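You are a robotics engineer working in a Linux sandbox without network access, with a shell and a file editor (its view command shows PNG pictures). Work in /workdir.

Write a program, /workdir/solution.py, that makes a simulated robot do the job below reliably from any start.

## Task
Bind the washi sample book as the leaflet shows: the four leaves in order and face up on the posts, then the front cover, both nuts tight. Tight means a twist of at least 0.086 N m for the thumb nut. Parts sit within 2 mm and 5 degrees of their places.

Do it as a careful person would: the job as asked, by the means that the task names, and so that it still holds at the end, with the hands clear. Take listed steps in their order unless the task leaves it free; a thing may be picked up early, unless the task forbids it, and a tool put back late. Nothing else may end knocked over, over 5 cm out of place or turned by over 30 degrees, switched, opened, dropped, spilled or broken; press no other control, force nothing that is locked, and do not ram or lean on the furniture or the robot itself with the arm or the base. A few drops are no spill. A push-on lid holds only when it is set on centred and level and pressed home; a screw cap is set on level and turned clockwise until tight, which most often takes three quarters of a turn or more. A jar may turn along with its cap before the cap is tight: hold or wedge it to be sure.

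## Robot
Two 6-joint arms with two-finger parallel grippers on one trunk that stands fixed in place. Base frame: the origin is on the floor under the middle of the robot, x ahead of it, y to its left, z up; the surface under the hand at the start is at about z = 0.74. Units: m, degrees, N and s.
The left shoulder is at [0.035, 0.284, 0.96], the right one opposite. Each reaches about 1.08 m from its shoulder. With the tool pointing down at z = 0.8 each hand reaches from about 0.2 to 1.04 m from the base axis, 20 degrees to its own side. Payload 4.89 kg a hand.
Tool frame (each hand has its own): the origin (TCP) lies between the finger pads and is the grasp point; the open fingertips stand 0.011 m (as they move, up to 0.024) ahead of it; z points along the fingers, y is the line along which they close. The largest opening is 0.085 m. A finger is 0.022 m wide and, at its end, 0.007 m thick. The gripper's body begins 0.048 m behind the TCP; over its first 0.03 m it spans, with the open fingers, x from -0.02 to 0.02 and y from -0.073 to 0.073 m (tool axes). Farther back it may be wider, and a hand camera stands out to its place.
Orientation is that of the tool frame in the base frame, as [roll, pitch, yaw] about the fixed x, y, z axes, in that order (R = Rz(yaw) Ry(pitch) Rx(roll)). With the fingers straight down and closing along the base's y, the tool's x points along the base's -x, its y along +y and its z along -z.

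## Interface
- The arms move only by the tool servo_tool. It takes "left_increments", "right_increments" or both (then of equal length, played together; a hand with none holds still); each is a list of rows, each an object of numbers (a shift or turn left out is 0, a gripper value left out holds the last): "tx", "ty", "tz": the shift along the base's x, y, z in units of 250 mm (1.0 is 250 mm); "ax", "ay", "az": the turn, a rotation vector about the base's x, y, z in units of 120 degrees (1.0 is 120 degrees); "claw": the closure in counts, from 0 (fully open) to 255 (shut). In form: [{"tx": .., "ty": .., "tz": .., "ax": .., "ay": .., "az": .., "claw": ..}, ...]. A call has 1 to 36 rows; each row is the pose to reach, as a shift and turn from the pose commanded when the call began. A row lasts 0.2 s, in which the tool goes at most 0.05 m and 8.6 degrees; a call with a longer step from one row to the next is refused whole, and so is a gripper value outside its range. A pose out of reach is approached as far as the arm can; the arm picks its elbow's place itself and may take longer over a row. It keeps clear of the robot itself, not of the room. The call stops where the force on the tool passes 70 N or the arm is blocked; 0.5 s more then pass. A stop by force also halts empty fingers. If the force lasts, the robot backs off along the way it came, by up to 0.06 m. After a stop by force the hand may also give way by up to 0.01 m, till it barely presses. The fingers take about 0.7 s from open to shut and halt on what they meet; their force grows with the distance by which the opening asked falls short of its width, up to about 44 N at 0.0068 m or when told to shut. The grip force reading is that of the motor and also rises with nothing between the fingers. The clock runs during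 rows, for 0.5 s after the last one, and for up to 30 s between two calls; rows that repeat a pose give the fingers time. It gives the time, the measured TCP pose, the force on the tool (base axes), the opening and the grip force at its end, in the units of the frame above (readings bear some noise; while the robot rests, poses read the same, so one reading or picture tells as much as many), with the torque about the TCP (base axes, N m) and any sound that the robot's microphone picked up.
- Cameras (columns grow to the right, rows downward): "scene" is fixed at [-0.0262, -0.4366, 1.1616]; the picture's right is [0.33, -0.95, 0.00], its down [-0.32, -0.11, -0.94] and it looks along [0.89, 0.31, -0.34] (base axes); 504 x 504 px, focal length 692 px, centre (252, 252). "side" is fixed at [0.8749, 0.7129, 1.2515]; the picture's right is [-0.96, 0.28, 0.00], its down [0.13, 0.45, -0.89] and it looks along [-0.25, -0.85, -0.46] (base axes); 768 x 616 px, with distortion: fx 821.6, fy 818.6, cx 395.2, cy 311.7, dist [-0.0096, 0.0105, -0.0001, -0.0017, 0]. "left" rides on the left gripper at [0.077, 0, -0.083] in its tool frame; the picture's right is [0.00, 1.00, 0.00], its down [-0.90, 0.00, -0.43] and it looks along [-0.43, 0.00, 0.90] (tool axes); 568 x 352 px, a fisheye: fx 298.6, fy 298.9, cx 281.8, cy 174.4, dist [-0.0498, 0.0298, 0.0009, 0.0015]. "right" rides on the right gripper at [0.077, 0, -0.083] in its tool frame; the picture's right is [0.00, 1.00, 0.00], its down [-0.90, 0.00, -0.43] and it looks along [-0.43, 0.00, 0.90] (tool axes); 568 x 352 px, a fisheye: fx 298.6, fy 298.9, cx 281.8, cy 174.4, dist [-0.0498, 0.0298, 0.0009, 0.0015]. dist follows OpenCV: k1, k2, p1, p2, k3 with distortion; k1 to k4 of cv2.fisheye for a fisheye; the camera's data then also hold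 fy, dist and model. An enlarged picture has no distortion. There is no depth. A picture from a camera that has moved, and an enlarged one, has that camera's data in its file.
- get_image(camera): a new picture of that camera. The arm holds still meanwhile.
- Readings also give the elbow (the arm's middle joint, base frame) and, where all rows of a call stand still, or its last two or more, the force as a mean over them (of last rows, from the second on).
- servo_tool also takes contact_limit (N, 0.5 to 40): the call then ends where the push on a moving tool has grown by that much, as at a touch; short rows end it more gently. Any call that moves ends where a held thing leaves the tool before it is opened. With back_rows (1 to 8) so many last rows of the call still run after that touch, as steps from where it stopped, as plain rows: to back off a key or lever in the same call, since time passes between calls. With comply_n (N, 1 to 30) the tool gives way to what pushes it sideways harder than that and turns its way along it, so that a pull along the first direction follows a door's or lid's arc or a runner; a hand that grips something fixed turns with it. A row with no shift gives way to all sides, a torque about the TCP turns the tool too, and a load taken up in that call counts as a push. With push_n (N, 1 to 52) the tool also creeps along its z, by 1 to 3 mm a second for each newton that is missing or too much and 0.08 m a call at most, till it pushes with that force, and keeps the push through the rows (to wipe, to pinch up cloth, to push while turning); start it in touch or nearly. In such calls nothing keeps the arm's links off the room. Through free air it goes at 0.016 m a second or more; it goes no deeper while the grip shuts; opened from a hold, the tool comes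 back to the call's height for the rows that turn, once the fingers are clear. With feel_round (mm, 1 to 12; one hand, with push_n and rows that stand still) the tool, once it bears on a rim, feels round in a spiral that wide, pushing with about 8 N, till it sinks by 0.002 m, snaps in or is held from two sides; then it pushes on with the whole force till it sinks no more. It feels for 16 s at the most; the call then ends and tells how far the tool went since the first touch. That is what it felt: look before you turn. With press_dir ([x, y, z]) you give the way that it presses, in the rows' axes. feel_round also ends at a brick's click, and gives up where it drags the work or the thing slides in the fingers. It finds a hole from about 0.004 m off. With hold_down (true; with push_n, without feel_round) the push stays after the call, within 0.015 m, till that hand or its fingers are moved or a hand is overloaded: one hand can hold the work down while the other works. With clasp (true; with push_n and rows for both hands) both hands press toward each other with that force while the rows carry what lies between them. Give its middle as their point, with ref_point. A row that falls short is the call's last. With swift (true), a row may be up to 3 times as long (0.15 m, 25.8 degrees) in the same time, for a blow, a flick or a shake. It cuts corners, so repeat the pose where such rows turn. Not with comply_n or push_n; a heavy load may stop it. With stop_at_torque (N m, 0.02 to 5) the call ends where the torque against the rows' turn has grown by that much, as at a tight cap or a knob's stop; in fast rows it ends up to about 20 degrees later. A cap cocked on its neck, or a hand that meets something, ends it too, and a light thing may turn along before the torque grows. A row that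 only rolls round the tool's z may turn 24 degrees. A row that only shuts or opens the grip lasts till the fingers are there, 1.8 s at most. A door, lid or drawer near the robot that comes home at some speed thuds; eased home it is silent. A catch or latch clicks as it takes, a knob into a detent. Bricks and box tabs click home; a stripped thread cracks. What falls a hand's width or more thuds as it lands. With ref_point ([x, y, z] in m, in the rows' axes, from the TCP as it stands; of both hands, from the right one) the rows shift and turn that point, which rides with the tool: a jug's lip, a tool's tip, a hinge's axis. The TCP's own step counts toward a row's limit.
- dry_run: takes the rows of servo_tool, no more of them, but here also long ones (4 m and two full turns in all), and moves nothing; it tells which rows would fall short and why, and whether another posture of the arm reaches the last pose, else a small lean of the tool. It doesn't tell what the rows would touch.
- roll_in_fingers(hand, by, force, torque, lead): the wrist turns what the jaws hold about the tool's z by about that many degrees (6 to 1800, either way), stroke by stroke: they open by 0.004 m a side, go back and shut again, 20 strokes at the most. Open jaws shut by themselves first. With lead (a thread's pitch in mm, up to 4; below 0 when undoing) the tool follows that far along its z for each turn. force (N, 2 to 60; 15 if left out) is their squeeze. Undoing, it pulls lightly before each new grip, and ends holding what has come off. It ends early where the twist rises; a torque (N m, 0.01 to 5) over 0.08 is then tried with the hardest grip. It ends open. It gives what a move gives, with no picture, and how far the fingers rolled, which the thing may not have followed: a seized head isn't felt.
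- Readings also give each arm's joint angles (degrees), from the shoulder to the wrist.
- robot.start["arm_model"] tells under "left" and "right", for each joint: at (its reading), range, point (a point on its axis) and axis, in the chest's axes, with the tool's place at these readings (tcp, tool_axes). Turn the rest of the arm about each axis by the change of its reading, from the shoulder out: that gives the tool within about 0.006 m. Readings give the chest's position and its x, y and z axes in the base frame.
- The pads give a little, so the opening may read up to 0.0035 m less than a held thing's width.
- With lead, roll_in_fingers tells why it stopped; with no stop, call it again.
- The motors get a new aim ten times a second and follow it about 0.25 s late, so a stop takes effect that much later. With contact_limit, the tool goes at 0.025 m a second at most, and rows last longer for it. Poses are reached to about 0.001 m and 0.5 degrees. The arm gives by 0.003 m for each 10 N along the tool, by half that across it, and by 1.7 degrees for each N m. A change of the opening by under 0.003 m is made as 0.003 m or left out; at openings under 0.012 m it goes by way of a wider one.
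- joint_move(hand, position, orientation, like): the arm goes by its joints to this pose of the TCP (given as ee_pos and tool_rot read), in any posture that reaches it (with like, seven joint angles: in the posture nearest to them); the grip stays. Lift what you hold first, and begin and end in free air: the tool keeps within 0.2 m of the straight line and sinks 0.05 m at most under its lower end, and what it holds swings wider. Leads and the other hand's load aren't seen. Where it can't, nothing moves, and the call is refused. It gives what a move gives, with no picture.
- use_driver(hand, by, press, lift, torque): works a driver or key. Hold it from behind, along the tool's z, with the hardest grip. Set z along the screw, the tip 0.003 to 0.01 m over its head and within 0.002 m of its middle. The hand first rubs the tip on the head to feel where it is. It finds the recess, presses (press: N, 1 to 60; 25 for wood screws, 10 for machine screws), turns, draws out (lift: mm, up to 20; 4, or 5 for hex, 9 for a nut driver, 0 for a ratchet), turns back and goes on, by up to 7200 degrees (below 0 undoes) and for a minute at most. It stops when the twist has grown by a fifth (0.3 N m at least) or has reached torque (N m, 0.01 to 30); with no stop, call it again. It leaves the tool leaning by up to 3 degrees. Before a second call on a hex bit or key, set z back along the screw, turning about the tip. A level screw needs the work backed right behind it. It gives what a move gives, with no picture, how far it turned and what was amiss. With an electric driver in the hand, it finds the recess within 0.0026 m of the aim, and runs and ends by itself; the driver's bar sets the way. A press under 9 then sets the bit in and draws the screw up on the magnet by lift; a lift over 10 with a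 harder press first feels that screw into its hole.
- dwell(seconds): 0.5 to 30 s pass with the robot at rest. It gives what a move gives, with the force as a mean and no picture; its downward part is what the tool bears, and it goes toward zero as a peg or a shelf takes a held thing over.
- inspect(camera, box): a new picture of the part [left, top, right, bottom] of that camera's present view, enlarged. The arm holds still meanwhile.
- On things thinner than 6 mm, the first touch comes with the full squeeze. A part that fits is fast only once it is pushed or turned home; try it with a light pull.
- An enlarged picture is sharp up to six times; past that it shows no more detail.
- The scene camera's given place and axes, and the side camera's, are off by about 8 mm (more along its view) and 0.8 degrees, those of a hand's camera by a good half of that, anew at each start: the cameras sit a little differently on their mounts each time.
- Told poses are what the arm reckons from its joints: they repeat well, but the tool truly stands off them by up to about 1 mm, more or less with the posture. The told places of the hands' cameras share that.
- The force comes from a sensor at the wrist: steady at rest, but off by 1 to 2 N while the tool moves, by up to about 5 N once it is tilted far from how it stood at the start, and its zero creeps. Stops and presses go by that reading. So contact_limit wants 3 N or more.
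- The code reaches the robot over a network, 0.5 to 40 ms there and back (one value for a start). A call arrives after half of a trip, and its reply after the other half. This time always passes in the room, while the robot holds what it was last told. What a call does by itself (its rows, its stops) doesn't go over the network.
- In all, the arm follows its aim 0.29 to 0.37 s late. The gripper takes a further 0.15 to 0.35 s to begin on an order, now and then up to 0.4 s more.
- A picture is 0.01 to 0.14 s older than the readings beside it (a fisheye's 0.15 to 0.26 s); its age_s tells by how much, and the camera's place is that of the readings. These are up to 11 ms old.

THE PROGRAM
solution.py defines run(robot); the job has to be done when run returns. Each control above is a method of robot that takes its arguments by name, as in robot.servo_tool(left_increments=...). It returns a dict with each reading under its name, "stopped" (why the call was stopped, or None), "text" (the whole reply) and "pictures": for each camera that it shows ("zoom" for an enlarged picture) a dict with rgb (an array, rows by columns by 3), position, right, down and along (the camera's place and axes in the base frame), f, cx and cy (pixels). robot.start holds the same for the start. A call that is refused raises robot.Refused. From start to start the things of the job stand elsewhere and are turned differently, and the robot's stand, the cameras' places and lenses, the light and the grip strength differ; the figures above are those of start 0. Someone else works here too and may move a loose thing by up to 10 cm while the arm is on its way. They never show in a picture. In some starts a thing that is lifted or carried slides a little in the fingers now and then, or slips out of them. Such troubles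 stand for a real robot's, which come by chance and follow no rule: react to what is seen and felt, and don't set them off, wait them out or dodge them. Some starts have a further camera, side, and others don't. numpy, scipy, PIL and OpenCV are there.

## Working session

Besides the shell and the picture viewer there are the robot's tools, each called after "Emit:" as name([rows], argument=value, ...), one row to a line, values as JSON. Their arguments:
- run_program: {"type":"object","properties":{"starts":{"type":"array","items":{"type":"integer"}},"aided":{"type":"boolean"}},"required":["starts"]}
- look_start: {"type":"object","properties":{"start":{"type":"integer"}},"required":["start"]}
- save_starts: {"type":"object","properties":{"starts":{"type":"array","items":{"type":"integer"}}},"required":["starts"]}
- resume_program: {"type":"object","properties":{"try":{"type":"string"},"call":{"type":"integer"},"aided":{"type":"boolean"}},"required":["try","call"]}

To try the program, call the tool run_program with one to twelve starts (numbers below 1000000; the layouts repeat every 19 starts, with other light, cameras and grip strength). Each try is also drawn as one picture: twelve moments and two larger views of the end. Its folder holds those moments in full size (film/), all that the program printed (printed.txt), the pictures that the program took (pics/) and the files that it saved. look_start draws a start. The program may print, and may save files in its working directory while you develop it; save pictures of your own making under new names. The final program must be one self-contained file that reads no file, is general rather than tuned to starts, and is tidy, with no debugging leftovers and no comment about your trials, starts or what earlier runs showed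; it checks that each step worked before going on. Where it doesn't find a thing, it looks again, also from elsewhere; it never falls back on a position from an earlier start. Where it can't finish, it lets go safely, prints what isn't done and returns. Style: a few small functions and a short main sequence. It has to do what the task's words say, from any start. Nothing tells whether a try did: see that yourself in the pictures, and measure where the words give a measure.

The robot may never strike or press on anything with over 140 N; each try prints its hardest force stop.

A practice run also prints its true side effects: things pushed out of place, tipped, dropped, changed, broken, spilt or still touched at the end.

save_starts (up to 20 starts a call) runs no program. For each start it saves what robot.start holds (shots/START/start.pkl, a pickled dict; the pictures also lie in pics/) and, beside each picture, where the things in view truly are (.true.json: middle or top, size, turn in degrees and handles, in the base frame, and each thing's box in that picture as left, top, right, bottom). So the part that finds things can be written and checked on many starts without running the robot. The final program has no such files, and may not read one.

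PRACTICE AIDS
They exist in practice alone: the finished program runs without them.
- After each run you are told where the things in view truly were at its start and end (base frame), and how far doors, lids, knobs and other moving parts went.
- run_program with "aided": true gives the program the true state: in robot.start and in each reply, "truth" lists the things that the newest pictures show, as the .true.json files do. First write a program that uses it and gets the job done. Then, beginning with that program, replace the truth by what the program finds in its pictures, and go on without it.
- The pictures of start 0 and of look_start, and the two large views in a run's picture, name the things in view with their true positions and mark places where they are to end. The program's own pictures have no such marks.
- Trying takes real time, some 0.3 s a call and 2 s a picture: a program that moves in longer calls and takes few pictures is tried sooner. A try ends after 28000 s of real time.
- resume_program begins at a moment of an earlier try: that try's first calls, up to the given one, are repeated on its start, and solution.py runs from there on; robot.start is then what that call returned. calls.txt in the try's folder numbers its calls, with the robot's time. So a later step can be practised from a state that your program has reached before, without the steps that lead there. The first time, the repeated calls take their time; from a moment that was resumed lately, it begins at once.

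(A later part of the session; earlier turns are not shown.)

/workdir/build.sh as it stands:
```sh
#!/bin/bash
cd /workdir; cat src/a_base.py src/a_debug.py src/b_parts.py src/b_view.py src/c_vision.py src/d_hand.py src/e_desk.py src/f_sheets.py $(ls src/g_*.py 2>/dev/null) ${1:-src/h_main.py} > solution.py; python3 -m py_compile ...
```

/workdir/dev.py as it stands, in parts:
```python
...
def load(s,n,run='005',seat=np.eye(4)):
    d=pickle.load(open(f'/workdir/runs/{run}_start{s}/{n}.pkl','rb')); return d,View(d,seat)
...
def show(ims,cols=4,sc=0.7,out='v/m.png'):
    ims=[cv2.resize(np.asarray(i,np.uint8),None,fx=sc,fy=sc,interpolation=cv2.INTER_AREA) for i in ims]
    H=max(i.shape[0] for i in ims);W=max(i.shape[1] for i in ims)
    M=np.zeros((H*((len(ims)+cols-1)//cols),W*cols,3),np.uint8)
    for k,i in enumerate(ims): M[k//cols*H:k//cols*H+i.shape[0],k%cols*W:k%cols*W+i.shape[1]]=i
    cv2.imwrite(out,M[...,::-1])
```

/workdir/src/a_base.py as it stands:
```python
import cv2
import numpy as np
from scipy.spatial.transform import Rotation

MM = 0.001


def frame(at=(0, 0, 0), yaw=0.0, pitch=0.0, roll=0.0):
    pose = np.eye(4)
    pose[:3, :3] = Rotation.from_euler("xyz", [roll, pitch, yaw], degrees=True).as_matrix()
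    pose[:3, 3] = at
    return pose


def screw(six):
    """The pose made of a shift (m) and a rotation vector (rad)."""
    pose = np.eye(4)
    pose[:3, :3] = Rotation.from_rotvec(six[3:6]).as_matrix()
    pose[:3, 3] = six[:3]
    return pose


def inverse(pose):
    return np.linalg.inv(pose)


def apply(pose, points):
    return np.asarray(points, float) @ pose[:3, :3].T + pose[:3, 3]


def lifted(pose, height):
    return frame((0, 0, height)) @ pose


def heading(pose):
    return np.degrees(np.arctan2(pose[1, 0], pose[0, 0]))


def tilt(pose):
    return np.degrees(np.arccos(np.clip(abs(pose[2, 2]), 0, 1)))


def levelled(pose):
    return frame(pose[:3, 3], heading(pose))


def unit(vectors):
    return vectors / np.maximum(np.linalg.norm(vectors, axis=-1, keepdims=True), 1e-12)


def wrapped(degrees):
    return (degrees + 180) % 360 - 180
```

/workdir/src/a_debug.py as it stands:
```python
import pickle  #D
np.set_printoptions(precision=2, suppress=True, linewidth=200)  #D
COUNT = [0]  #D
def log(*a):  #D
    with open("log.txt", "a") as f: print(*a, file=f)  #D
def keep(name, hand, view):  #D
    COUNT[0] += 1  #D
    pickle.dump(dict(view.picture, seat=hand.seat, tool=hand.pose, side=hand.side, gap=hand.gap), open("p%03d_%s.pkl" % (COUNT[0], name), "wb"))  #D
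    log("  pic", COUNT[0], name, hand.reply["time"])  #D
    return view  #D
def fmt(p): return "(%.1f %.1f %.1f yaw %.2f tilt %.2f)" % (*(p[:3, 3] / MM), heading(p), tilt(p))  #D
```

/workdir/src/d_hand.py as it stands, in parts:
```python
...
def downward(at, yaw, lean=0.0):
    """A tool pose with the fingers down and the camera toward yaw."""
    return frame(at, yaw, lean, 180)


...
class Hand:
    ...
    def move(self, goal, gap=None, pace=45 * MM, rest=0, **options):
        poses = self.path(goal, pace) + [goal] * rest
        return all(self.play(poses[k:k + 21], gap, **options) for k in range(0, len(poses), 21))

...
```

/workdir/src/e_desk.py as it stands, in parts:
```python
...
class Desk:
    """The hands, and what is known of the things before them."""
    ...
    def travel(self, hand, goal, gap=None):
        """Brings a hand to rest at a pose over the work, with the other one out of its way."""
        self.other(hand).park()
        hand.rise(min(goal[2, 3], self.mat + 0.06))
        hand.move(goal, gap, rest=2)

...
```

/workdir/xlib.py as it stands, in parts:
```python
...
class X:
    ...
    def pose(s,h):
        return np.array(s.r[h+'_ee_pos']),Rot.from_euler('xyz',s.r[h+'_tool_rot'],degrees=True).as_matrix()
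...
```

```bash
cd /workdir && cat runs/006_start1/log.txt; cat > pv.py <<'E'
import sys,glob,pickle
from dev import *
# pv.py run cols scale pattern...
run,cols,sc=sys.argv[1],int(sys.argv[2]),float(sys.argv[3])
fs=sorted(set(f for p in sys.argv[4:] for f in glob.glob(f'runs/{run}/p*{p}*.pkl')))
ims=[]
for f in fs:
    i=np.ascontiguousarray(pickle.load(open(f,'rb'))['rgb']).copy()
    cv2.putText(i,f.split('/')[1].split('_')[1][5:]+' '+f.split('/')[-1][:-4],(5,22),0,0.7,(255,255,255),2); ims.append(i)
show(ims,cols,sc)
E
python3 pv.py 006_start1 5 0.62 beside near over down after
```

```text
  pic 1 survey 5.4
spot back cover [('(679.0 45.9 751.0 yaw 70.00 tilt 0.00)', 0.94), ('(928.9 114.4 751.0 yaw 45.00 tilt 0.00)', 0.69), ('(500.4 -280.2 751.0 yaw -45.00 tilt 0.00)', 0.67), ('(330.7 -123.2 751.0 yaw 135.00 tilt 0.00)', 0.64)]
  pic 2 cal 10.3
  measure back cover (687.8 41.4 749.3 yaw -108.54 tilt 0.30) [1. 1. 1. 1.]
  posts 0.80405694 0.02866433
  pic 3 cal 14.2
  measure back cover (686.6 44.6 749.1 yaw -108.60 tilt 0.18) [0.87 1.   0.89 0.96]
  posts 0.9999987 0.008307053
  pic 4 cal 18.0
  measure back cover (675.5 46.8 749.0 yaw 71.45 tilt 0.12) [1. 1. 1. 1.]
  posts 0.918816 0.041240033
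calib left [-2.94  0.55 -2.05] [0.12 0.06 0.04] (685.1 42.2 751.0 yaw -108.55 tilt 0.00) [0.12 0.22 0.54]
   STOP left 22.6 stopped in row 12 (left hand): the force on the tool changed by as much as was asked; the commanded pose now lies on the row's line, as far along as the tool got off [-0.58  0.02 11.1 ] F [0.2 0.5 1. ]
calib left [-2.94  0.16 -1.24] [0.12 0.06 0.04] (685.1 42.2 750.1 yaw -108.55 tilt 0.00) [0.12 0.22 0.54]
  pic 5 survey 31.9
spot back cover [('(684.9 41.0 750.1 yaw -110.00 tilt 0.00)', 0.93), ('(929.6 112.5 750.1 yaw 45.00 tilt 0.00)', 0.79), ('(1015.4 228.8 750.1 yaw -10.00 tilt 0.00)', 0.64), ('(552.0 -120.9 750.1 yaw 45.00 tilt 0.00)', 0.66)]
  pic 6 cal 36.7
  measure back cover (690.0 42.9 740.3 yaw -109.05 tilt 0.16) [0.93 1.   0.82 1.  ]
  posts 0.7056803 0.06931651
  pic 7 cal 40.6
  measure back cover (687.0 46.3 740.1 yaw -109.09 tilt 0.10) [0.91 0.94 1.   0.79]
  posts 0.9999989 0.012602086
  pic 8 cal 44.5
  measure back cover (683.1 44.0 740.3 yaw -109.07 tilt 0.02) [0.97 1.   1.   0.96]
  posts 0.99797887 0.05628059
calib right [-3.2   2.4  -9.77] [0.03 0.09 0.05] (686.4 42.8 750.1 yaw -109.09 tilt 0.00) [0.1  0.19 0.33]
   STOP right 49.3 stopped in row 10 (right hand): the force on the tool changed by as much as was asked; the commanded pose now lies on the row's line, as far along as the tool got off [-0.05  0.09 13.4 ] F [-0.1  0.4  0.7]
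calib right [ -3.19   3.   -11.04] [0.03 0.09 0.05] (686.4 42.8 751.5 yaw -109.09 tilt 0.00) [0.1  0.19 0.33]
spot blue leaf [('(857.4 167.6 760.5 yaw -135.00 tilt 0.00)', 0.88), ('(828.2 -249.9 760.5 yaw 25.00 tilt 0.00)', 0.5)]
plan blue leaf left 0 0 0.9071366867917793
  pic 9 pick 61.4
  measure blue leaf (858.3 174.1 763.3 yaw -133.02 tilt 0.21) [1.   1.   1.   1.   0.92 1.  ]
gripped 0.05 [0.  0.2 0.3] 19.3
  pic 10 beside 72.4
held (-0.6 0.7 15.9 yaw -0.04 tilt 0.29) [0.86 0.84 1.   1.   1.   0.75]
book (686.4 42.8 751.5 yaw -109.09 tilt 0.00) -> (685.2 42.4 749.8 yaw -108.48 tilt 0.02) [0.9  0.58 1.   0.25]
  pic 11 near 74.5
   settle [-0.26 -0.1  -0.37] [ 0.15 -0.04 -0.08]
   settle [-0.99  0.87 -0.16] [ 0.05 -0.04  0.32]
   settle [ 0.24  0.15 -0.27] [-0.16  0.46 -0.18]
  pic 12 over 78.8
lowered [0.3 0.6 0.4] [-0.09  0.05  0.  ]
  pic 13 down 82.3
  pic 14 after 86.5
after (-0.7 0.3 0.3 yaw 0.04 tilt 0.06) [1.   0.81 1.   1.   0.75 0.67]
spot green leaf [('(615.6 -184.5 760.5 yaw -135.00 tilt 0.00)', 0.83), ('(674.4 38.4 760.5 yaw 70.00 tilt 0.00)', 0.54), ('(551.1 -122.6 760.5 yaw 50.00 tilt 0.00)', 0.51), ('(918.9 106.1 760.5 yaw -135.00 tilt 0.00)', 0.51)]
plan green leaf right 0 0 0.845562296331645
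  pic 15 pick 96.9
  measure green leaf (615.2 -189.1 764.4 yaw -138.49 tilt 0.08) [1.   0.98 1.   1.   1.   1.  ]
gripped 0.05 [-0.1  0.2  0.7] 18.4
  pic 16 beside 107.9
held (13.0 0.4 16.0 yaw -0.22 tilt 0.24) [0.86 0.84 1.   1.   1.   1.  ]
book (685.2 42.4 749.8 yaw -108.48 tilt 0.00) -> (686.6 43.2 751.5 yaw -108.94 tilt 0.02) [0.88 0.72 1.   0.29 0.75 0.75]
  pic 17 near 110.0
   settle [-0.06  0.5  -0.45] [ 0.17  0.19 -0.13]
   settle [0.13 0.12 0.75] [-0.33 -0.11 -0.14]
   settle [ 0.5  -0.64 -0.46] [0.17 0.19 0.37]
  pic 18 over 114.4
lowered [ 0.  -0.2  0.4] [0.03 0.   0.03]
  pic 19 down 117.7
  pic 20 after 121.9
after (0.8 -0.3 0.3 yaw -0.49 tilt 0.27) [0.87 1.   1.   1.   0.67 0.67]
spot yellow leaf [('(674.4 38.4 760.5 yaw 70.00 tilt 0.00)', 0.81), ('(918.9 106.1 760.5 yaw -135.00 tilt 0.00)', 0.81), ('(552.0 -125.1 760.5 yaw -135.00 tilt 0.00)', 0.64), ('(794.7 233.1 760.5 yaw -130.00 tilt 0.00)', 0.63)]
plan yellow leaf left 0 0 0.9973501656668099
  pic 21 pick 133.7
  measure yellow leaf (922.1 110.6 763.1 yaw -136.99 tilt 0.06) [1.   1.   1.   1.   0.92 1.  ]
gripped 0.05 [-0.1  0.7  0.3] 19.0
  pic 22 beside 145.1
held (-13.5 0.4 17.6 yaw -0.16 tilt 2.96) [0.86 0.72 1.   1.   1.   0.42]
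book (686.6 43.2 751.5 yaw -108.94 tilt 0.00) -> (684.9 41.9 750.4 yaw -108.90 tilt 0.02) [0.84 0.5  1.   0.   0.67 0.5 ]
  pic 23 near 147.2
   settle [-0.48  0.27 -0.61] [-0.04 -0.06  0.34]
   settle [-0.49  0.4   0.39] [-0.07 -0.06 -0.15]
   settle [-0.59  0.43  0.39] [-0.07 -0.06 -0.15]
  pic 24 over 151.5
lowered [-0.4  0.7  0.1] [-0.12 -0.06  0.01]
  pic 25 down 154.6
  pic 26 after 159.2
after (-1.2 -0.4 0.3 yaw 0.22 tilt 0.38) [0.93 1.   1.   1.   0.67 0.58]
spot pink leaf [('(793.8 231.3 760.5 yaw -135.00 tilt 0.00)', 0.86), ('(675.4 41.2 760.5 yaw 70.00 tilt 0.00)', 0.7), ('(919.8 106.3 760.5 yaw -140.00 tilt 0.00)', 0.66), ('(554.1 -123.0 760.5 yaw 45.00 tilt 0.00)', 0.65)]
plan pink leaf left 0 0 0.809388528807581
  pic 27 pick 163.9
  measure pink leaf (794.8 237.9 763.1 yaw -131.95 tilt 0.09) [1.   1.   1.   1.   0.92 1.  ]
gripped 0.05 [0.4 0.8 0.9] 19.0
  pic 28 beside 175.2
held (-0.3 0.5 15.8 yaw -0.22 tilt 0.22) [0.86 0.84 1.   1.   1.   0.83]
book (684.9 41.9 750.4 yaw -108.90 tilt 0.00) -> (684.8 43.6 750.6 yaw -108.63 tilt 0.02) [0.88 0.59 1.   0.   0.67 0.58]
  pic 29 near 177.3
   settle [-1.08  0.02 -0.45] [-0.02 -0.13 -0.04]
   settle [-0.22  0.68 -0.35] [-0.02 -0.13 -0.04]
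   settle [ 0.51 -0.3   0.65] [-0.22  0.38  0.46]
  pic 30 over 181.7
   STOP left 183.6 stopped in row 7 (left hand): the force on the tool changed by as much as was asked; the commanded pose now lies on the row's line, as far along as the tool got off [ 0.9  -1.31  5.8 ] F [0.2 0.6 0.1]
lowered [0.2 0.6 0.1] [-0.1   0.05  0.  ]
  pic 31 down 183.6
  pic 32 after 187.8
after (0.0 0.8 0.3 yaw -0.25 tilt 0.31) [1.   0.94 1.   1.   0.75 0.75]
spot front cover [('(554.1 -123.0 760.5 yaw -135.00 tilt 0.00)', 0.85), ('(674.4 38.4 760.5 yaw -110.00 tilt 0.00)', 0.75), ('(918.9 106.1 760.5 yaw -135.00 tilt 0.00)', 0.67), ('(794.7 233.1 760.5 yaw -130.00 tilt 0.00)', 0.66)]
plan front cover left 0 0 0.7801697475202638
  pic 33 pick 192.2
  measure front cover (550.6 -126.0 763.7 yaw -132.96 tilt 0.07) [0.93 0.88 1.   1.   0.92 0.92]
gripped 0.05 [0.1 0.4 0.6] 19.2
  pic 34 beside 203.8
held (-0.2 0.5 17.0 yaw -0.21 tilt 0.40) [0.86 0.87 1.   1.   1.   1.  ]
book (684.8 43.6 750.6 yaw -108.63 tilt 0.00) -> (685.6 43.4 750.2 yaw -108.82 tilt 0.01) [0.93 0.69 1.   0.   0.75 0.58]
  pic 35 near 205.9
   settle [ 0.01 -0.87 -0.39] [0.05 0.11 0.04]
   settle [-0.25  0.16  0.82] [0.05 0.11 0.04]
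   settle [ 0.5   0.54 -0.48] [0.05 0.11 0.04]
  pic 36 over 210.3
lowered [ 0.3  0.6 -0.1] [-0.08  0.05  0.03]
  pic 37 down 213.2
  pic 38 after 217.4
after (0.2 -0.4 -0.4 yaw -0.45 tilt 0.12) [1.   0.88 1.   1.   0.42 0.58]
```

View /workdir/v/m.png

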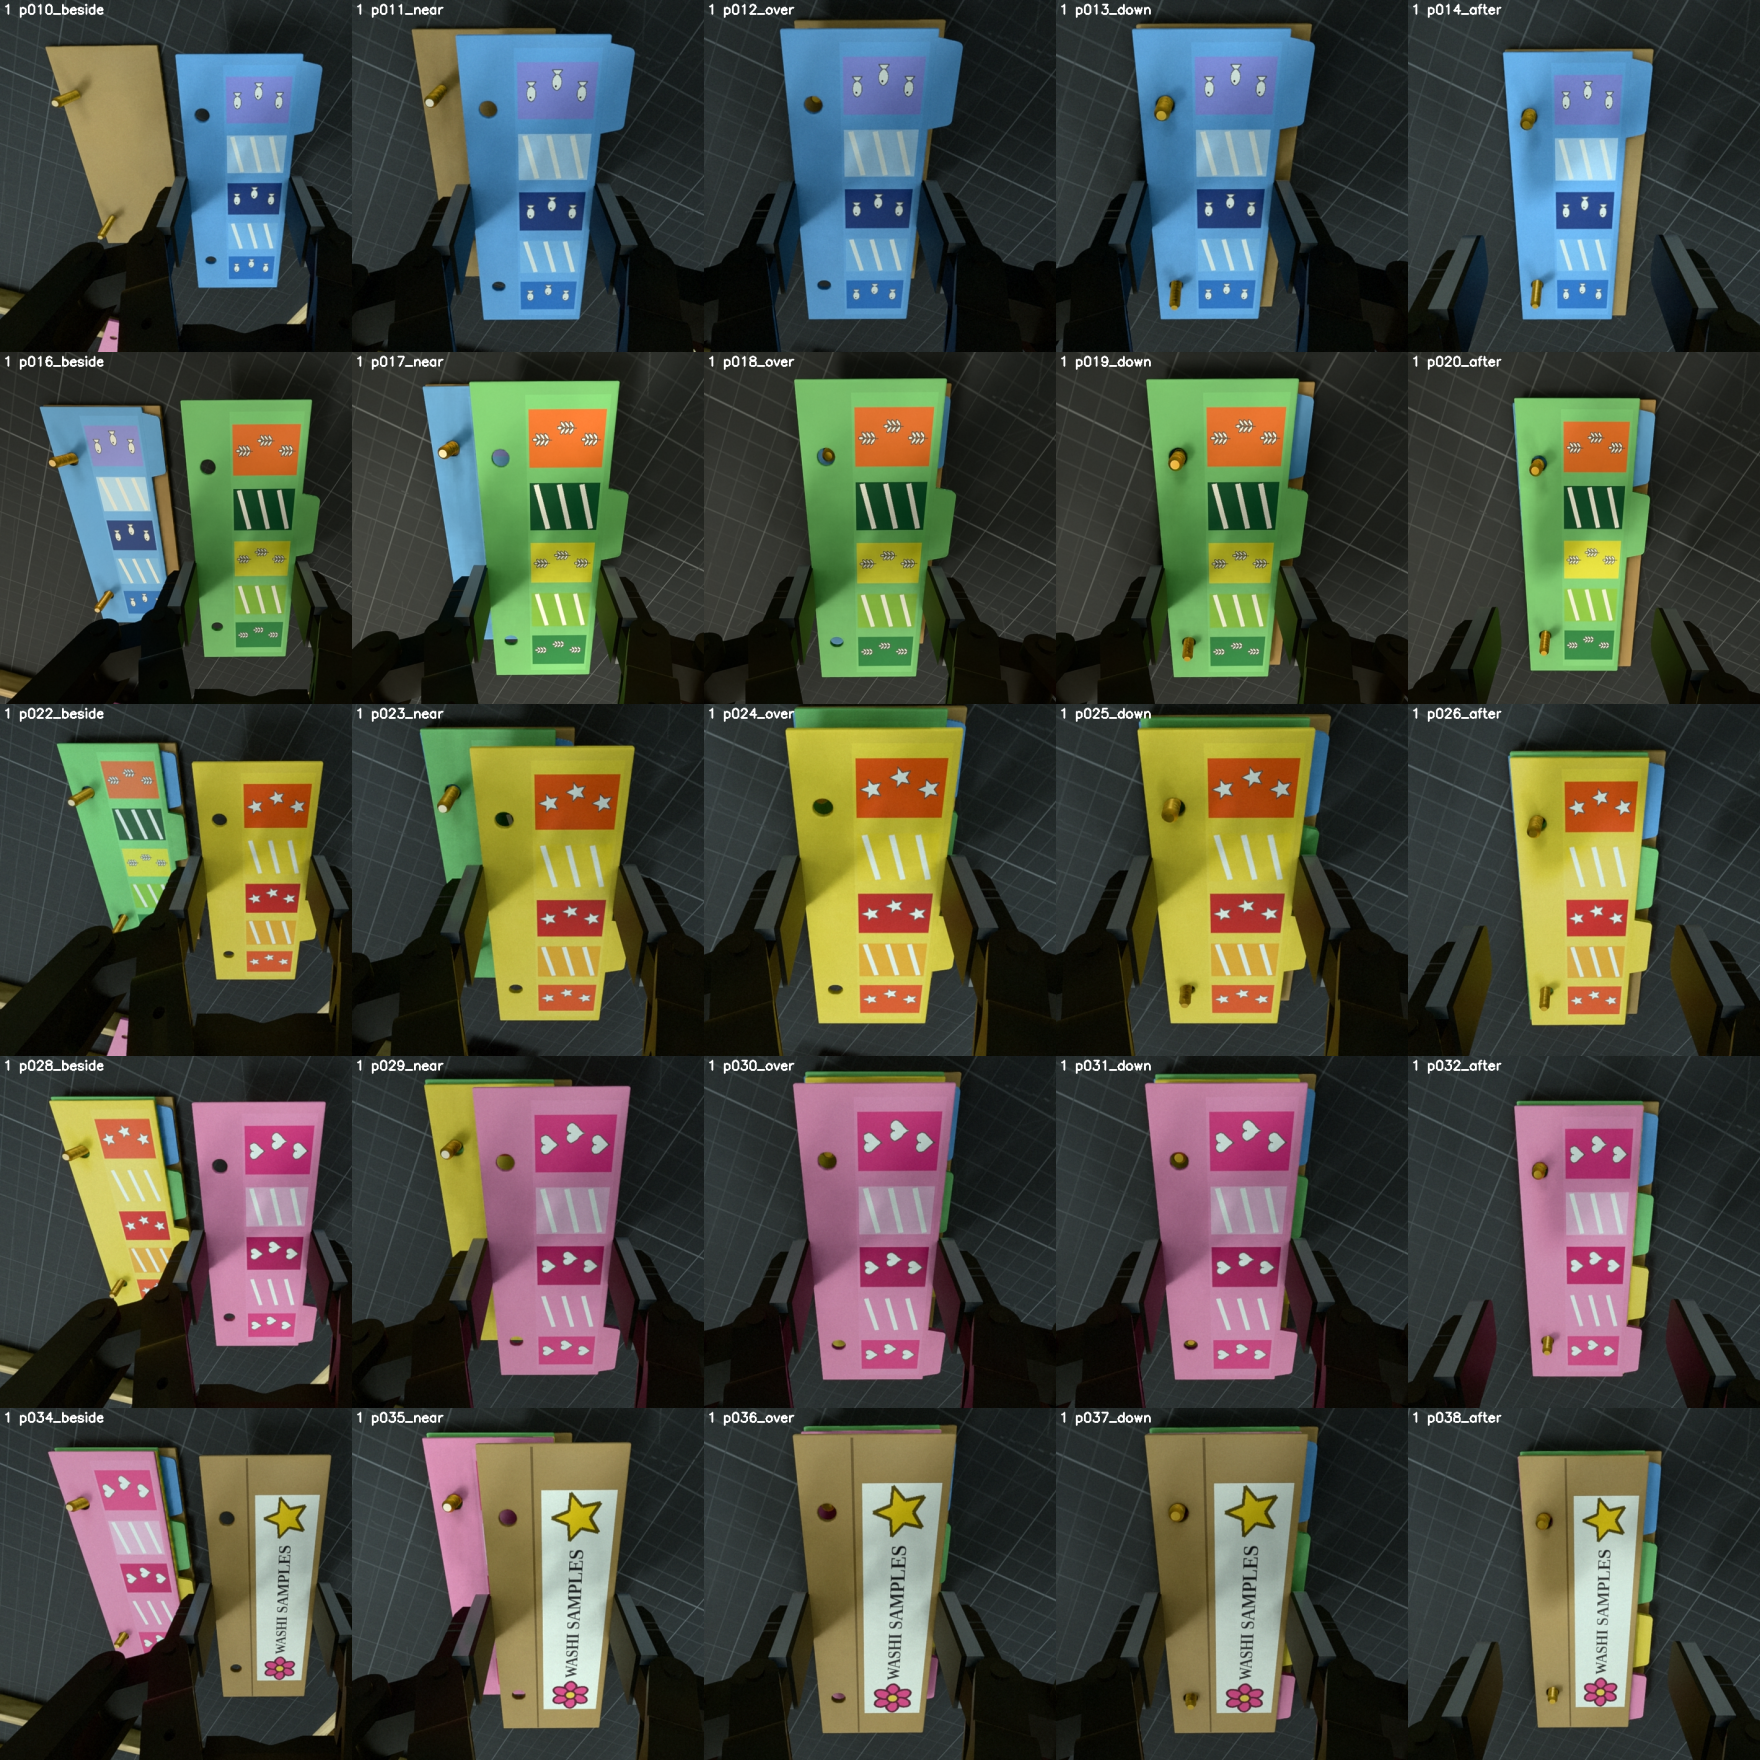

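```bash
cd /workdir && cat > x1.py <<'E'
def run(robot):
    desk = Desk(robot)
    for h in desk.hands.values():
        P=downward((0.68,0.04,0.82),230)
        desk.travel(h,P)
        def rep(tag):
            e=h.pose[:3,3]-P[:3,3]; c=h.aim[:3,3]-P[:3,3]
            log(tag,'cmd',c/MM,'err',(e-c)/MM,'rot',Rotation.from_matrix(h.pose[:3,:3]@h.aim[:3,:3].T).as_rotvec(degrees=True),h.reply[h.side+'_joint angles'])
        rep('arrive')
        for k in range(2): h.move(h.aim,rest=3); rep('hold')
        for ax in (0,1):
            for d in [.3]*4+[-.3]*4+[1,1,-1,-1,3,-3,6,-6]:
                v=np.zeros(3); v[ax]=d*MM
                h.move(frame(v)@h.aim,rest=1); rep('step %d %.1f'%(ax,d))
        for k in range(3):
            h.move(lifted(P,.02),rest=1); rep('up')
            for j in range(5): h.move(lifted(h.aim,-.004),pace=2*MM,rest=1); rep('down')
E
./build.sh x1.py
```

```text
645 solution.py
```

Emit:
run_program(starts=[1])

```text
start 1: the program ran to its end; ended at 159 s after 109 calls; force stops 0; side effects: none; picture: runs/007_start1/film.png
truly, at the start (base frame, m): back cover middle [0.682, 0.044, 0.758], turned -109.0 degrees; blue sample leaf middle [0.857, 0.178, 0.763], turned -133.0 degrees; green sample leaf middle [0.612, -0.186, 0.763], turned -138.0 degrees; yellow sample leaf middle [0.92, 0.114, 0.763], turned -137.0 degrees; pink sample leaf middle [0.793, 0.241, 0.763], turned -132.0 degrees; front cover middle [0.552, -0.125, 0.763], turned -133.0 degrees; thumb nut middle [0.502, -0.029, 0.753], turned -131.0 degrees; thumb nut middle [0.459, -0.086, 0.753], turned -31.0 degrees; sample book leaflet middle [0.832, -0.239, 0.873], turned -135.0 degrees; short leaf rest middle [0.583, -0.157, 0.755], turned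 -135.0 degrees; long leaf rest middle [0.86, 0.175, 0.755], turned -135.0 degrees; black work mat middle [0.679, 0.051, 0.744], turned -135.0 degrees
truly, at the end (base frame, m): back cover middle [0.682, 0.044, 0.758], turned -109.0 degrees; blue sample leaf middle [0.857, 0.178, 0.763], turned -133.0 degrees; green sample leaf middle [0.612, -0.186, 0.763], turned -138.0 degrees; yellow sample leaf middle [0.92, 0.114, 0.763], turned -137.0 degrees; pink sample leaf middle [0.793, 0.241, 0.763], turned -132.0 degrees; front cover middle [0.552, -0.125, 0.763], turned -133.0 degrees; thumb nut middle [0.502, -0.029, 0.753], turned -131.0 degrees; thumb nut middle [0.459, -0.086, 0.753], turned -31.0 degrees; black work mat middle [0.679, 0.051, 0.744], turned -135.0 degrees; short leaf rest middle [0.583, -0.157, 0.755], turned -135.0 degrees; long leaf rest middle [0.86, 0.175, 0.755], turned -135.0 degrees; sample book leaflet middle [0.832, -0.239, 0.873], turned -135.0 degrees
```

```bash
cd /workdir && cat runs/007_start1/log.txt | cut -c1-150
```

```text
arrive cmd [0. 0. 0.] err [-0.4  0.   0. ] rot [ 0.08 -0.06  0.  ] [20.9, 42.1, 0.0, 80.8, 123.0, 90.1, 70.9]
hold cmd [0. 0. 0.] err [-0.4  0.1  0.1] rot [ 0.08 -0.06  0.  ] [20.9, 42.1, 0.0, 80.8, 123.0, 90.1, 70.9]
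hold cmd [0. 0. 0.] err [-0.4  0.1  0. ] rot [ 0.08 -0.06  0.  ] [20.9, 42.1, 0.0, 80.8, 123.0, 90.1, 70.9]
step 0 0.3 cmd [0.3 0.  0. ] err [-0.7  0.1  0.1] rot [ 0.08 -0.06  0.  ] [20.9, 42.1, 0.0, 80.8, 123.0, 90.1, 70.9]
step 0 0.3 cmd [0.6 0.  0. ] err [-0.4 -0.3  0.4] rot [ 0.08 -0.06  0.  ] [21.0, 42.2, 0.0, 80.6, 122.9, 90.1, 70.9]
step 0 0.3 cmd [0.9 0.  0. ] err [0.2 0.1 0.2] rot [ 0.08 -0.06  0.  ] [20.9, 42.3, 0.0, 80.5, 122.8, 90.1, 70.9]
step 0 0.3 cmd [1.2 0.  0. ] err [-0.2  0.1  0.2] rot [ 0.08 -0.06  0.  ] [20.9, 42.3, 0.0, 80.5, 122.8, 90.1, 70.9]
step 0 -0.3 cmd [0.9 0.  0. ] err [0.2 0.1 0.2] rot [ 0.08 -0.06  0.  ] [20.9, 42.3, 0.0, 80.5, 122.8, 90.1, 70.9]
step 0 -0.3 cmd [0.6 0.  0. ] err [0.4 0.1 0.2] rot [ 0.08 -0.06  0.  ] [20.9, 42.3, 0.0, 80.5, 122.8, 90.1, 70.9]
step 0 -0.3 cmd [0.3 0.  0. ] err [-0.2 -0.4  0.2] rot [ 0.08 -0.06  0.  ] [21.0, 42.2, 0.0, 80.6, 122.9, 90.1, 70.9]
step 0 -0.3 cmd [0. 0. 0.] err [ 0.1 -0.4  0.2] rot [ 0.08 -0.06  0.  ] [21.0, 42.2, 0.0, 80.6, 122.9, 90.1, 70.9]
step 0 1.0 cmd [1. 0. 0.] err [0.  0.3 0.1] rot [ 0.08 -0.06  0.  ] [20.9, 42.3, 0.0, 80.5, 122.8, 90.1, 70.9]
step 0 1.0 cmd [2. 0. 0.] err [-0.4 -0.8  0.2] rot [ 0.08 -0.06  0.  ] [20.9, 42.4, 0.0, 80.3, 122.7, 90.1, 70.9]
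step 0 -1.0 cmd [1. 0. 0.] err [-0.2  0.2  0.2] rot [ 0.08 -0.06  0.  ] [20.9, 42.3, 0.0, 80.5, 122.9, 90.1, 70.9]
step 0 -1.0 cmd [0. 0. 0.] err [ 0.3 -0.3  0.4] rot [ 0.08 -0.06  0.  ] [21.0, 42.2, 0.0, 80.6, 122.9, 90.1, 70.9]
step 0 3.0 cmd [3. 0. 0.] err [-0.7  0.1  0.4] rot [ 0.08 -0.06  0.  ] [20.8, 42.4, 0.0, 80.3, 122.7, 90.1, 70.8]
step 0 -3.0 cmd [0. 0. 0.] err [ 0.2 -0.1  0. ] rot [ 0.08 -0.06  0.  ] [20.9, 42.2, 0.0, 80.7, 122.9, 90.1, 70.9]
step 0 6.0 cmd [6. 0. 0.] err [-0.3  0.4  0.4] rot [ 0.08 -0.06  0.  ] [20.7, 42.7, 0.0, 79.7, 122.4, 90.1, 70.7]
step 0 -6.0 cmd [0. 0. 0.] err [0.4 0.2 0.2] rot [ 0.08 -0.06  0.  ] [20.9, 42.2, 0.0, 80.7, 122.9, 90.1, 70.9]
step 1 0.3 cmd [0.  0.3 0. ] err [ 0.4 -0.1  0.2] rot [ 0.08 -0.06  0.  ] [20.9, 42.2, 0.0, 80.6, 122.9, 90.1, 70.9]
step 1 0.3 cmd [0.  0.6 0. ] err [-0.1  0.1  0.1] rot [ 0.08 -0.06  0.  ] [20.9, 42.1, 0.0, 80.8, 123.0, 90.1, 70.9]
step 1 0.3 cmd [0.  0.9 0. ] err [-0.3 -0.5  0.1] rot [ 0.08 -0.06  0.  ] [20.9, 42.1, 0.0, 80.8, 123.0, 90.1, 70.9]
step 1 0.3 cmd [0.  1.2 0. ] err [-0.2 -0.8  0.1] rot [ 0.08 -0.06  0.  ] [20.9, 42.1, 0.0, 80.8, 123.0, 90.1, 70.9]
step 1 -0.3 cmd [0.  0.9 0. ] err [-0.2 -0.5  0.1] rot [ 0.08 -0.06  0.  ] [20.9, 42.1, 0.0, 80.8, 123.0, 90.1, 70.9]
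step 1 -0.3 cmd [0.  0.6 0. ] err [-0.2 -0.2  0.1] rot [ 0.08 -0.06  0.  ] [20.9, 42.1, 0.0, 80.8, 123.0, 90.1, 70.9]
step 1 -0.3 cmd [0.  0.3 0. ] err [-0.2  0.1  0.1] rot [ 0.08 -0.06  0.  ] [20.9, 42.1, 0.0, 80.8, 123.0, 90.1, 70.9]
step 1 -0.3 cmd [0. 0. 0.] err [-0.3  0.4  0.1] rot [ 0.08 -0.06  0.  ] [20.9, 42.1, 0.0, 80.8, 123.0, 90.1, 70.9]
step 1 1.0 cmd [0. 1. 0.] err [-0.3 -0.6  0.1] rot [ 0.08 -0.06  0.  ] [20.9, 42.1, 0.0, 80.8, 123.0, 90.1, 70.9]
step 1 1.0 cmd [0. 2. 0.] err [-0.1  0.   0. ] rot [ 0.08 -0.06  0.  ] [20.8, 42.1, 0.0, 81.0, 123.1, 90.1, 70.8]
step 1 -1.0 cmd [0. 1. 0.] err [-0.3 -0.1  0. ] rot [ 0.08 -0.06  0.  ] [20.9, 42.1, 0.0, 80.9, 123.0, 90.1, 70.8]
step 1 -1.0 cmd [0. 0. 0.] err [-0.5 -0.4  0. ] rot [ 0.08 -0.06  0.  ] [21.0, 42.2, 0.0, 80.7, 122.9, 90.1, 70.9]
step 1 3.0 cmd [0. 3. 0.] err [-0.3 -0.8  0. ] rot [ 0.08 -0.06  0.  ] [20.7, 42.0, 0.0, 81.0, 123.1, 90.1, 70.7]
step 1 -3.0 cmd [0. 0. 0.] err [-0.2 -0.3 -0.1] rot [ 0.08 -0.06  0.  ] [20.9, 42.2, 0.0, 80.7, 122.9, 90.1, 70.9]
step 1 6.0 cmd [0. 6. 0.] err [ 0.  -0.3  0.1] rot [ 0.08 -0.06  0.  ] [20.5, 41.8, 0.0, 81.4, 123.3, 90.1, 70.5]
step 1 -6.0 cmd [0. 0. 0.] err [-0.2 -0.1  0.2] rot [ 0.08 -0.06  0.  ] [20.9, 42.2, 0.0, 80.7, 122.9, 90.1, 70.9]
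up cmd [ 0.  0. 20.] err [ 0.  -0.1  0.3] rot [ 0.08 -0.06  0.  ] [20.9, 40.7, 0.0, 80.0, 120.8, 90.1, 70.9]
down cmd [ 0.  0. 16.] err [-0.1  0.   0. ] rot [ 0.08 -0.06  0.  ] [20.9, 41.0, 0.0, 80.1, 121.2, 90.1, 70.9]
down cmd [ 0.  0. 12.] err [-0.1 -0.1 -0.2] rot [ 0.08 -0.06  0.  ] [20.9, 41.3, 0.0, 80.3, 121.6, 90.1, 70.9]
down cmd [0. 0. 8.] err [0.  0.1 0.1] rot [ 0.08 -0.06  0.  ] [20.9, 41.6, 0.0, 80.4, 122.1, 90.1, 70.9]
down cmd [0. 0. 4.] err [-0.4  0.1  0. ] rot [ 0.08 -0.06  0.  ] [20.9, 41.9, 0.0, 80.6, 122.5, 90.1, 70.9]
down cmd [0. 0. 0.] err [-0.1  0.   0. ] rot [ 0.08 -0.06  0.  ] [20.9, 42.2, 0.0, 80.7, 123.0, 90.1, 70.9]
up cmd [ 0.  0. 20.] err [-0.2 -0.1  0.3] rot [ 0.08 -0.06  0.  ] [20.9, 40.7, 0.0, 80.0, 120.7, 90.1, 70.9]
down cmd [ 0.  0. 16.] err [-0.3  0.   0.3] rot [ 0.08 -0.06  0.  ] [20.9, 41.0, 0.0, 80.1, 121.2, 90.1, 70.9]
down cmd [ 0.  0. 12.] err [-0.3 -0.1  0.2] rot [ 0.08 -0.06  0.  ] [20.9, 41.3, 0.0, 80.3, 121.6, 90.1, 70.9]
down cmd [0. 0. 8.] err [-0.1  0.   0.1] rot [ 0.08 -0.06  0.  ] [20.9, 41.6, 0.0, 80.4, 122.1, 90.1, 70.9]
down cmd [0. 0. 4.] err [-0.3  0.2 -0.1] rot [ 0.08 -0.06  0.  ] [20.9, 41.9, 0.0, 80.6, 122.5, 90.1, 70.9]
down cmd [0. 0. 0.] err [-0.1  0.1  0.1] rot [ 0.08 -0.06  0.  ] [20.9, 42.2, 0.0, 80.7, 122.9, 90.1, 70.9]
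up cmd [ 0.  0. 20.] err [-0.2  0.3  0.1] rot [ 0.08 -0.06  0.  ] [20.9, 40.7, 0.0, 80.0, 120.8, 90.1, 70.9]
down cmd [ 0.  0. 16.] err [-0.2  0.2  0.4] rot [ 0.08 -0.06  0.  ] [20.9, 41.0, 0.0, 80.2, 121.2, 90.1, 70.9]
down cmd [ 0.  0. 12.] err [-0.3  0.2  0.2] rot [ 0.08 -0.06  0.  ] [20.9, 41.3, 0.0, 80.3, 121.6, 90.1, 70.9]
down cmd [0. 0. 8.] err [-0.1  0.1  0.2] rot [ 0.08 -0.06  0.  ] [20.9, 41.6, 0.0, 80.5, 122.1, 90.1, 70.9]
down cmd [0. 0. 4.] err [-0.5  0.3  0.2] rot [ 0.08 -0.06  0.  ] [20.9, 41.8, 0.0, 80.6, 122.5, 90.1, 70.9]
down cmd [0. 0. 0.] err [-0.3  0.4  0.3] rot [ 0.08 -0.06  0.  ] [20.9, 42.1, 0.0, 80.8, 122.9, 90.1, 70.9]
arrive cmd [0. 0. 0.] err [ 0.3  0.2 -0.2] rot [-0.29  0.12  0.2 ] [26.7, 47.8, 0.0, 70.0, 117.7, 90.2, -23.5]
hold cmd [0. 0. 0.] err [ 0.3  0.1 -0.1] rot [-0.29  0.12  0.2 ] [26.6, 47.8, 0.0, 70.0, 117.7, 90.2, -23.5]
hold cmd [0. 0. 0.] err [ 0.3  0.1 -0.1] rot [-0.29  0.12  0.2 ] [26.6, 47.8, 0.0, 70.0, 117.7, 90.2, -23.5]
step 0 0.3 cmd [0.3 0.  0. ] err [ 0.   0.1 -0.1] rot [-0.29  0.12  0.2 ] [26.6, 47.8, 0.0, 70.0, 117.7, 90.2, -23.5]
step 0 0.3 cmd [0.6 0.  0. ] err [-0.3  0.1 -0.1] rot [-0.29  0.12  0.2 ] [26.6, 47.8, 0.0, 70.0, 117.7, 90.2, -23.5]
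step 0 0.3 cmd [0.9 0.  0. ] err [-0.6  0.1 -0.1] rot [-0.29  0.12  0.2 ] [26.6, 47.8, 0.0, 70.0, 117.7, 90.2, -23.5]
step 0 0.3 cmd [1.2 0.  0. ] err [-0.1  0.  -0.1] rot [-0.29  0.12  0.2 ] [26.6, 47.9, 0.0, 69.8, 117.6, 90.2, -23.6]
step 0 -0.3 cmd [0.9 0.  0. ] err [ 0.2  0.  -0.1] rot [-0.29  0.12  0.2 ] [26.6, 47.9, 0.0, 69.8, 117.6, 90.2, -23.6]
step 0 -0.3 cmd [0.6 0.  0. ] err [ 0.5  0.  -0.1] rot [-0.29  0.12  0.2 ] [26.6, 47.9, 0.0, 69.8, 117.6, 90.2, -23.6]
step 0 -0.3 cmd [0.3 0.  0. ] err [-0.1  0.1  0.1] rot [-0.29  0.12  0.2 ] [26.6, 47.8, 0.0, 70.0, 117.7, 90.2, -23.5]
step 0 -0.3 cmd [0. 0. 0.] err [0.2 0.1 0. ] rot [-0.29  0.12  0.2 ] [26.6, 47.8, 0.0, 70.0, 117.7, 90.2, -23.5]
step 0 1.0 cmd [1. 0. 0.] err [-0.8  0.1  0. ] rot [-0.29  0.12  0.2 ] [26.6, 47.8, 0.0, 70.0, 117.7, 90.2, -23.5]
step 0 1.0 cmd [2. 0. 0.] err [-0.3  0.  -0.1] rot [-0.29  0.12  0.2 ] [26.6, 48.0, 0.0, 69.8, 117.5, 90.2, -23.6]
step 0 -1.0 cmd [1. 0. 0.] err [ 0.7  0.  -0.1] rot [-0.29  0.12  0.2 ] [26.6, 48.0, 0.0, 69.8, 117.5, 90.2, -23.6]
step 0 -1.0 cmd [0. 0. 0.] err [0.3 0.2 0.1] rot [-0.29  0.12  0.2 ] [26.6, 47.8, 0.0, 70.0, 117.7, 90.2, -23.5]
step 0 3.0 cmd [3. 0. 0.] err [0. 0. 0.] rot [-0.29  0.12  0.2 ] [26.5, 48.1, 0.0, 69.5, 117.4, 90.2, -23.6]
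step 0 -3.0 cmd [0. 0. 0.] err [0.3 0.3 0. ] rot [-0.22  0.05  0.2 ] [26.6, 47.8, 0.0, 70.0, 117.7, 90.2, -23.5]
step 0 6.0 cmd [6. 0. 0.] err [ 0.1 -0.3  0. ] rot [-0.29  0.12  0.2 ] [26.4, 48.4, 0.0, 68.9, 117.1, 90.2, -23.7]
step 0 -6.0 cmd [0. 0. 0.] err [0.  0.2 0.1] rot [-0.22  0.05  0.2 ] [26.6, 47.8, 0.0, 70.1, 117.7, 90.2, -23.5]
step 1 0.3 cmd [0.  0.3 0. ] err [ 0.  -0.2 -0.1] rot [-0.29  0.12  0.2 ] [26.6, 47.8, 0.0, 70.1, 117.7, 90.2, -23.5]
step 1 0.3 cmd [0.  0.6 0. ] err [ 0.  -0.5 -0.1] rot [-0.29  0.12  0.2 ] [26.6, 47.8, 0.0, 70.1, 117.7, 90.2, -23.5]
step 1 0.3 cmd [0.  0.9 0. ] err [ 0.1 -0.  -0.1] rot [-0.29  0.12  0.2 ] [26.7, 47.9, 0.0, 69.9, 117.6, 90.2, -23.5]
step 1 0.3 cmd [0.  1.2 0. ] err [ 0.1 -0.3  0. ] rot [-0.29  0.12  0.2 ] [26.7, 47.9, 0.0, 69.9, 117.6, 90.2, -23.5]
step 1 -0.3 cmd [0.  0.9 0. ] err [ 0.1 -0.   0. ] rot [-0.29  0.12  0.2 ] [26.7, 47.9, 0.0, 69.9, 117.6, 90.2, -23.5]
step 1 -0.3 cmd [0.  0.6 0. ] err [0.1 0.3 0. ] rot [-0.29  0.12  0.2 ] [26.7, 47.9, 0.0, 69.9, 117.6, 90.2, -23.5]
step 1 -0.3 cmd [0.  0.3 0. ] err [0.1 0.6 0. ] rot [-0.29  0.12  0.2 ] [26.7, 47.9, 0.0, 69.9, 117.6, 90.2, -23.5]
step 1 -0.3 cmd [0. 0. 0.] err [0.1 0.  0.2] rot [-0.29  0.12  0.2 ] [26.6, 47.8, 0.0, 70.1, 117.7, 90.2, -23.5]
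step 1 1.0 cmd [0. 1. 0.] err [-0.1  0.4 -0.2] rot [-0.29  0.12  0.2 ] [26.7, 47.9, 0.0, 69.9, 117.6, 90.2, -23.4]
step 1 1.0 cmd [0. 2. 0.] err [ 0.  -0.7 -0.2] rot [-0.29  0.12  0.2 ] [26.7, 47.9, 0.0, 69.9, 117.6, 90.2, -23.4]
step 1 -1.0 cmd [0. 1. 0.] err [ 0.   0.3 -0.2] rot [-0.29  0.12  0.2 ] [26.7, 47.9, 0.0, 69.9, 117.6, 90.2, -23.4]
step 1 -1.0 cmd [0. 0. 0.] err [ 0.3 -0.1  0.1] rot [-0.29  0.12  0.2 ] [26.6, 47.8, 0.0, 70.1, 117.7, 90.2, -23.5]
step 1 3.0 cmd [0. 3. 0.] err [ 0.1 -0.2  0. ] rot [-0.29  0.12  0.2 ] [26.8, 48.0, 0.0, 69.6, 117.4, 90.2, -23.4]
step 1 -3.0 cmd [0. 0. 0.] err [0.1 0.  0.1] rot [-0.22  0.05  0.2 ] [26.6, 47.8, 0.0, 70.1, 117.7, 90.2, -23.5]
step 1 6.0 cmd [0. 6. 0.] err [ 0.1 -0.5  0. ] rot [-0.29  0.12  0.2 ] [27.0, 48.2, 0.0, 69.2, 117.2, 90.2, -23.2]
step 1 -6.0 cmd [0. 0. 0.] err [ 0.3 -0.1  0.3] rot [-0.22  0.05  0.2 ] [26.6, 47.8, 0.0, 70.1, 117.7, 90.2, -23.5]
up cmd [ 0.  0. 20.] err [-0.2 -0.2  0.2] rot [-0.29  0.12  0.2 ] [26.6, 46.4, 0.0, 69.3, 115.6, 90.2, -23.5]
down cmd [ 0.  0. 16.] err [ 0.2 -0.4  0.1] rot [-0.29  0.12  0.2 ] [26.6, 46.7, 0.0, 69.5, 116.0, 90.2, -23.5]
down cmd [ 0.  0. 12.] err [ 0.  -0.2  0.3] rot [-0.29  0.12  0.2 ] [26.6, 47.0, 0.0, 69.6, 116.4, 90.2, -23.5]
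down cmd [0. 0. 8.] err [-0.1 -0.3  0.4] rot [-0.29  0.12  0.2 ] [26.6, 47.2, 0.0, 69.8, 116.8, 90.2, -23.6]
down cmd [0. 0. 4.] err [-0.1 -0.3 -0.1] rot [-0.29  0.12  0.2 ] [26.6, 47.5, 0.0, 70.0, 117.3, 90.2, -23.6]
down cmd [0. 0. 0.] err [ 0.2 -0.2  0.3] rot [-0.29  0.12  0.2 ] [26.6, 47.8, 0.0, 70.1, 117.6, 90.2, -23.6]
up cmd [ 0.  0. 20.] err [ 0.  -0.6  0. ] rot [-0.29  0.12  0.2 ] [26.6, 46.4, 0.0, 69.3, 115.6, 90.2, -23.6]
down cmd [ 0.  0. 16.] err [ 0.1 -0.3 -0.2] rot [-0.29  0.12  0.2 ] [26.6, 46.7, 0.0, 69.5, 116.0, 90.2, -23.6]
down cmd [ 0.  0. 12.] err [ 0.  -0.3  0.3] rot [-0.29  0.12  0.2 ] [26.6, 46.9, 0.0, 69.7, 116.4, 90.2, -23.6]
down cmd [0. 0. 8.] err [-0.1 -0.4  0.5] rot [-0.29  0.12  0.2 ] [26.6, 47.2, 0.0, 69.8, 116.8, 90.2, -23.6]
down cmd [0. 0. 4.] err [ 0.1 -0.7  0.2] rot [-0.29  0.12  0.2 ] [26.6, 47.5, 0.0, 70.0, 117.3, 90.2, -23.6]
down cmd [0. 0. 0.] err [ 0.2 -0.4 -0.2] rot [-0.29  0.12  0.2 ] [26.6, 47.8, 0.0, 70.1, 117.7, 90.2, -23.6]
up cmd [ 0.  0. 20.] err [-0.3 -0.1  0.1] rot [-0.29  0.12  0.2 ] [26.7, 46.4, 0.0, 69.3, 115.6, 90.2, -23.5]
down cmd [ 0.  0. 16.] err [-0.4 -0.1  0. ] rot [-0.29  0.12  0.2 ] [26.7, 46.7, 0.0, 69.5, 116.0, 90.2, -23.5]
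down cmd [ 0.  0. 12.] err [-0.4 -0.1  0.3] rot [-0.29  0.12  0.2 ] [26.6, 46.9, 0.0, 69.7, 116.4, 90.2, -23.5]
down cmd [0. 0. 8.] err [-0.2 -0.1  0.3] rot [-0.29  0.12  0.2 ] [26.6, 47.2, 0.0, 69.8, 116.8, 90.2, -23.5]
down cmd [0. 0. 4.] err [-0.2 -0.2 -0.1] rot [-0.29  0.12  0.2 ] [26.6, 47.5, 0.0, 70.0, 117.3, 90.2, -23.5]
down cmd [0. 0. 0.] err [ 0.  -0.1  0.2] rot [-0.29  0.12  0.2 ] [26.6, 47.8, 0.0, 70.1, 117.7, 90.2, -23.5]
```

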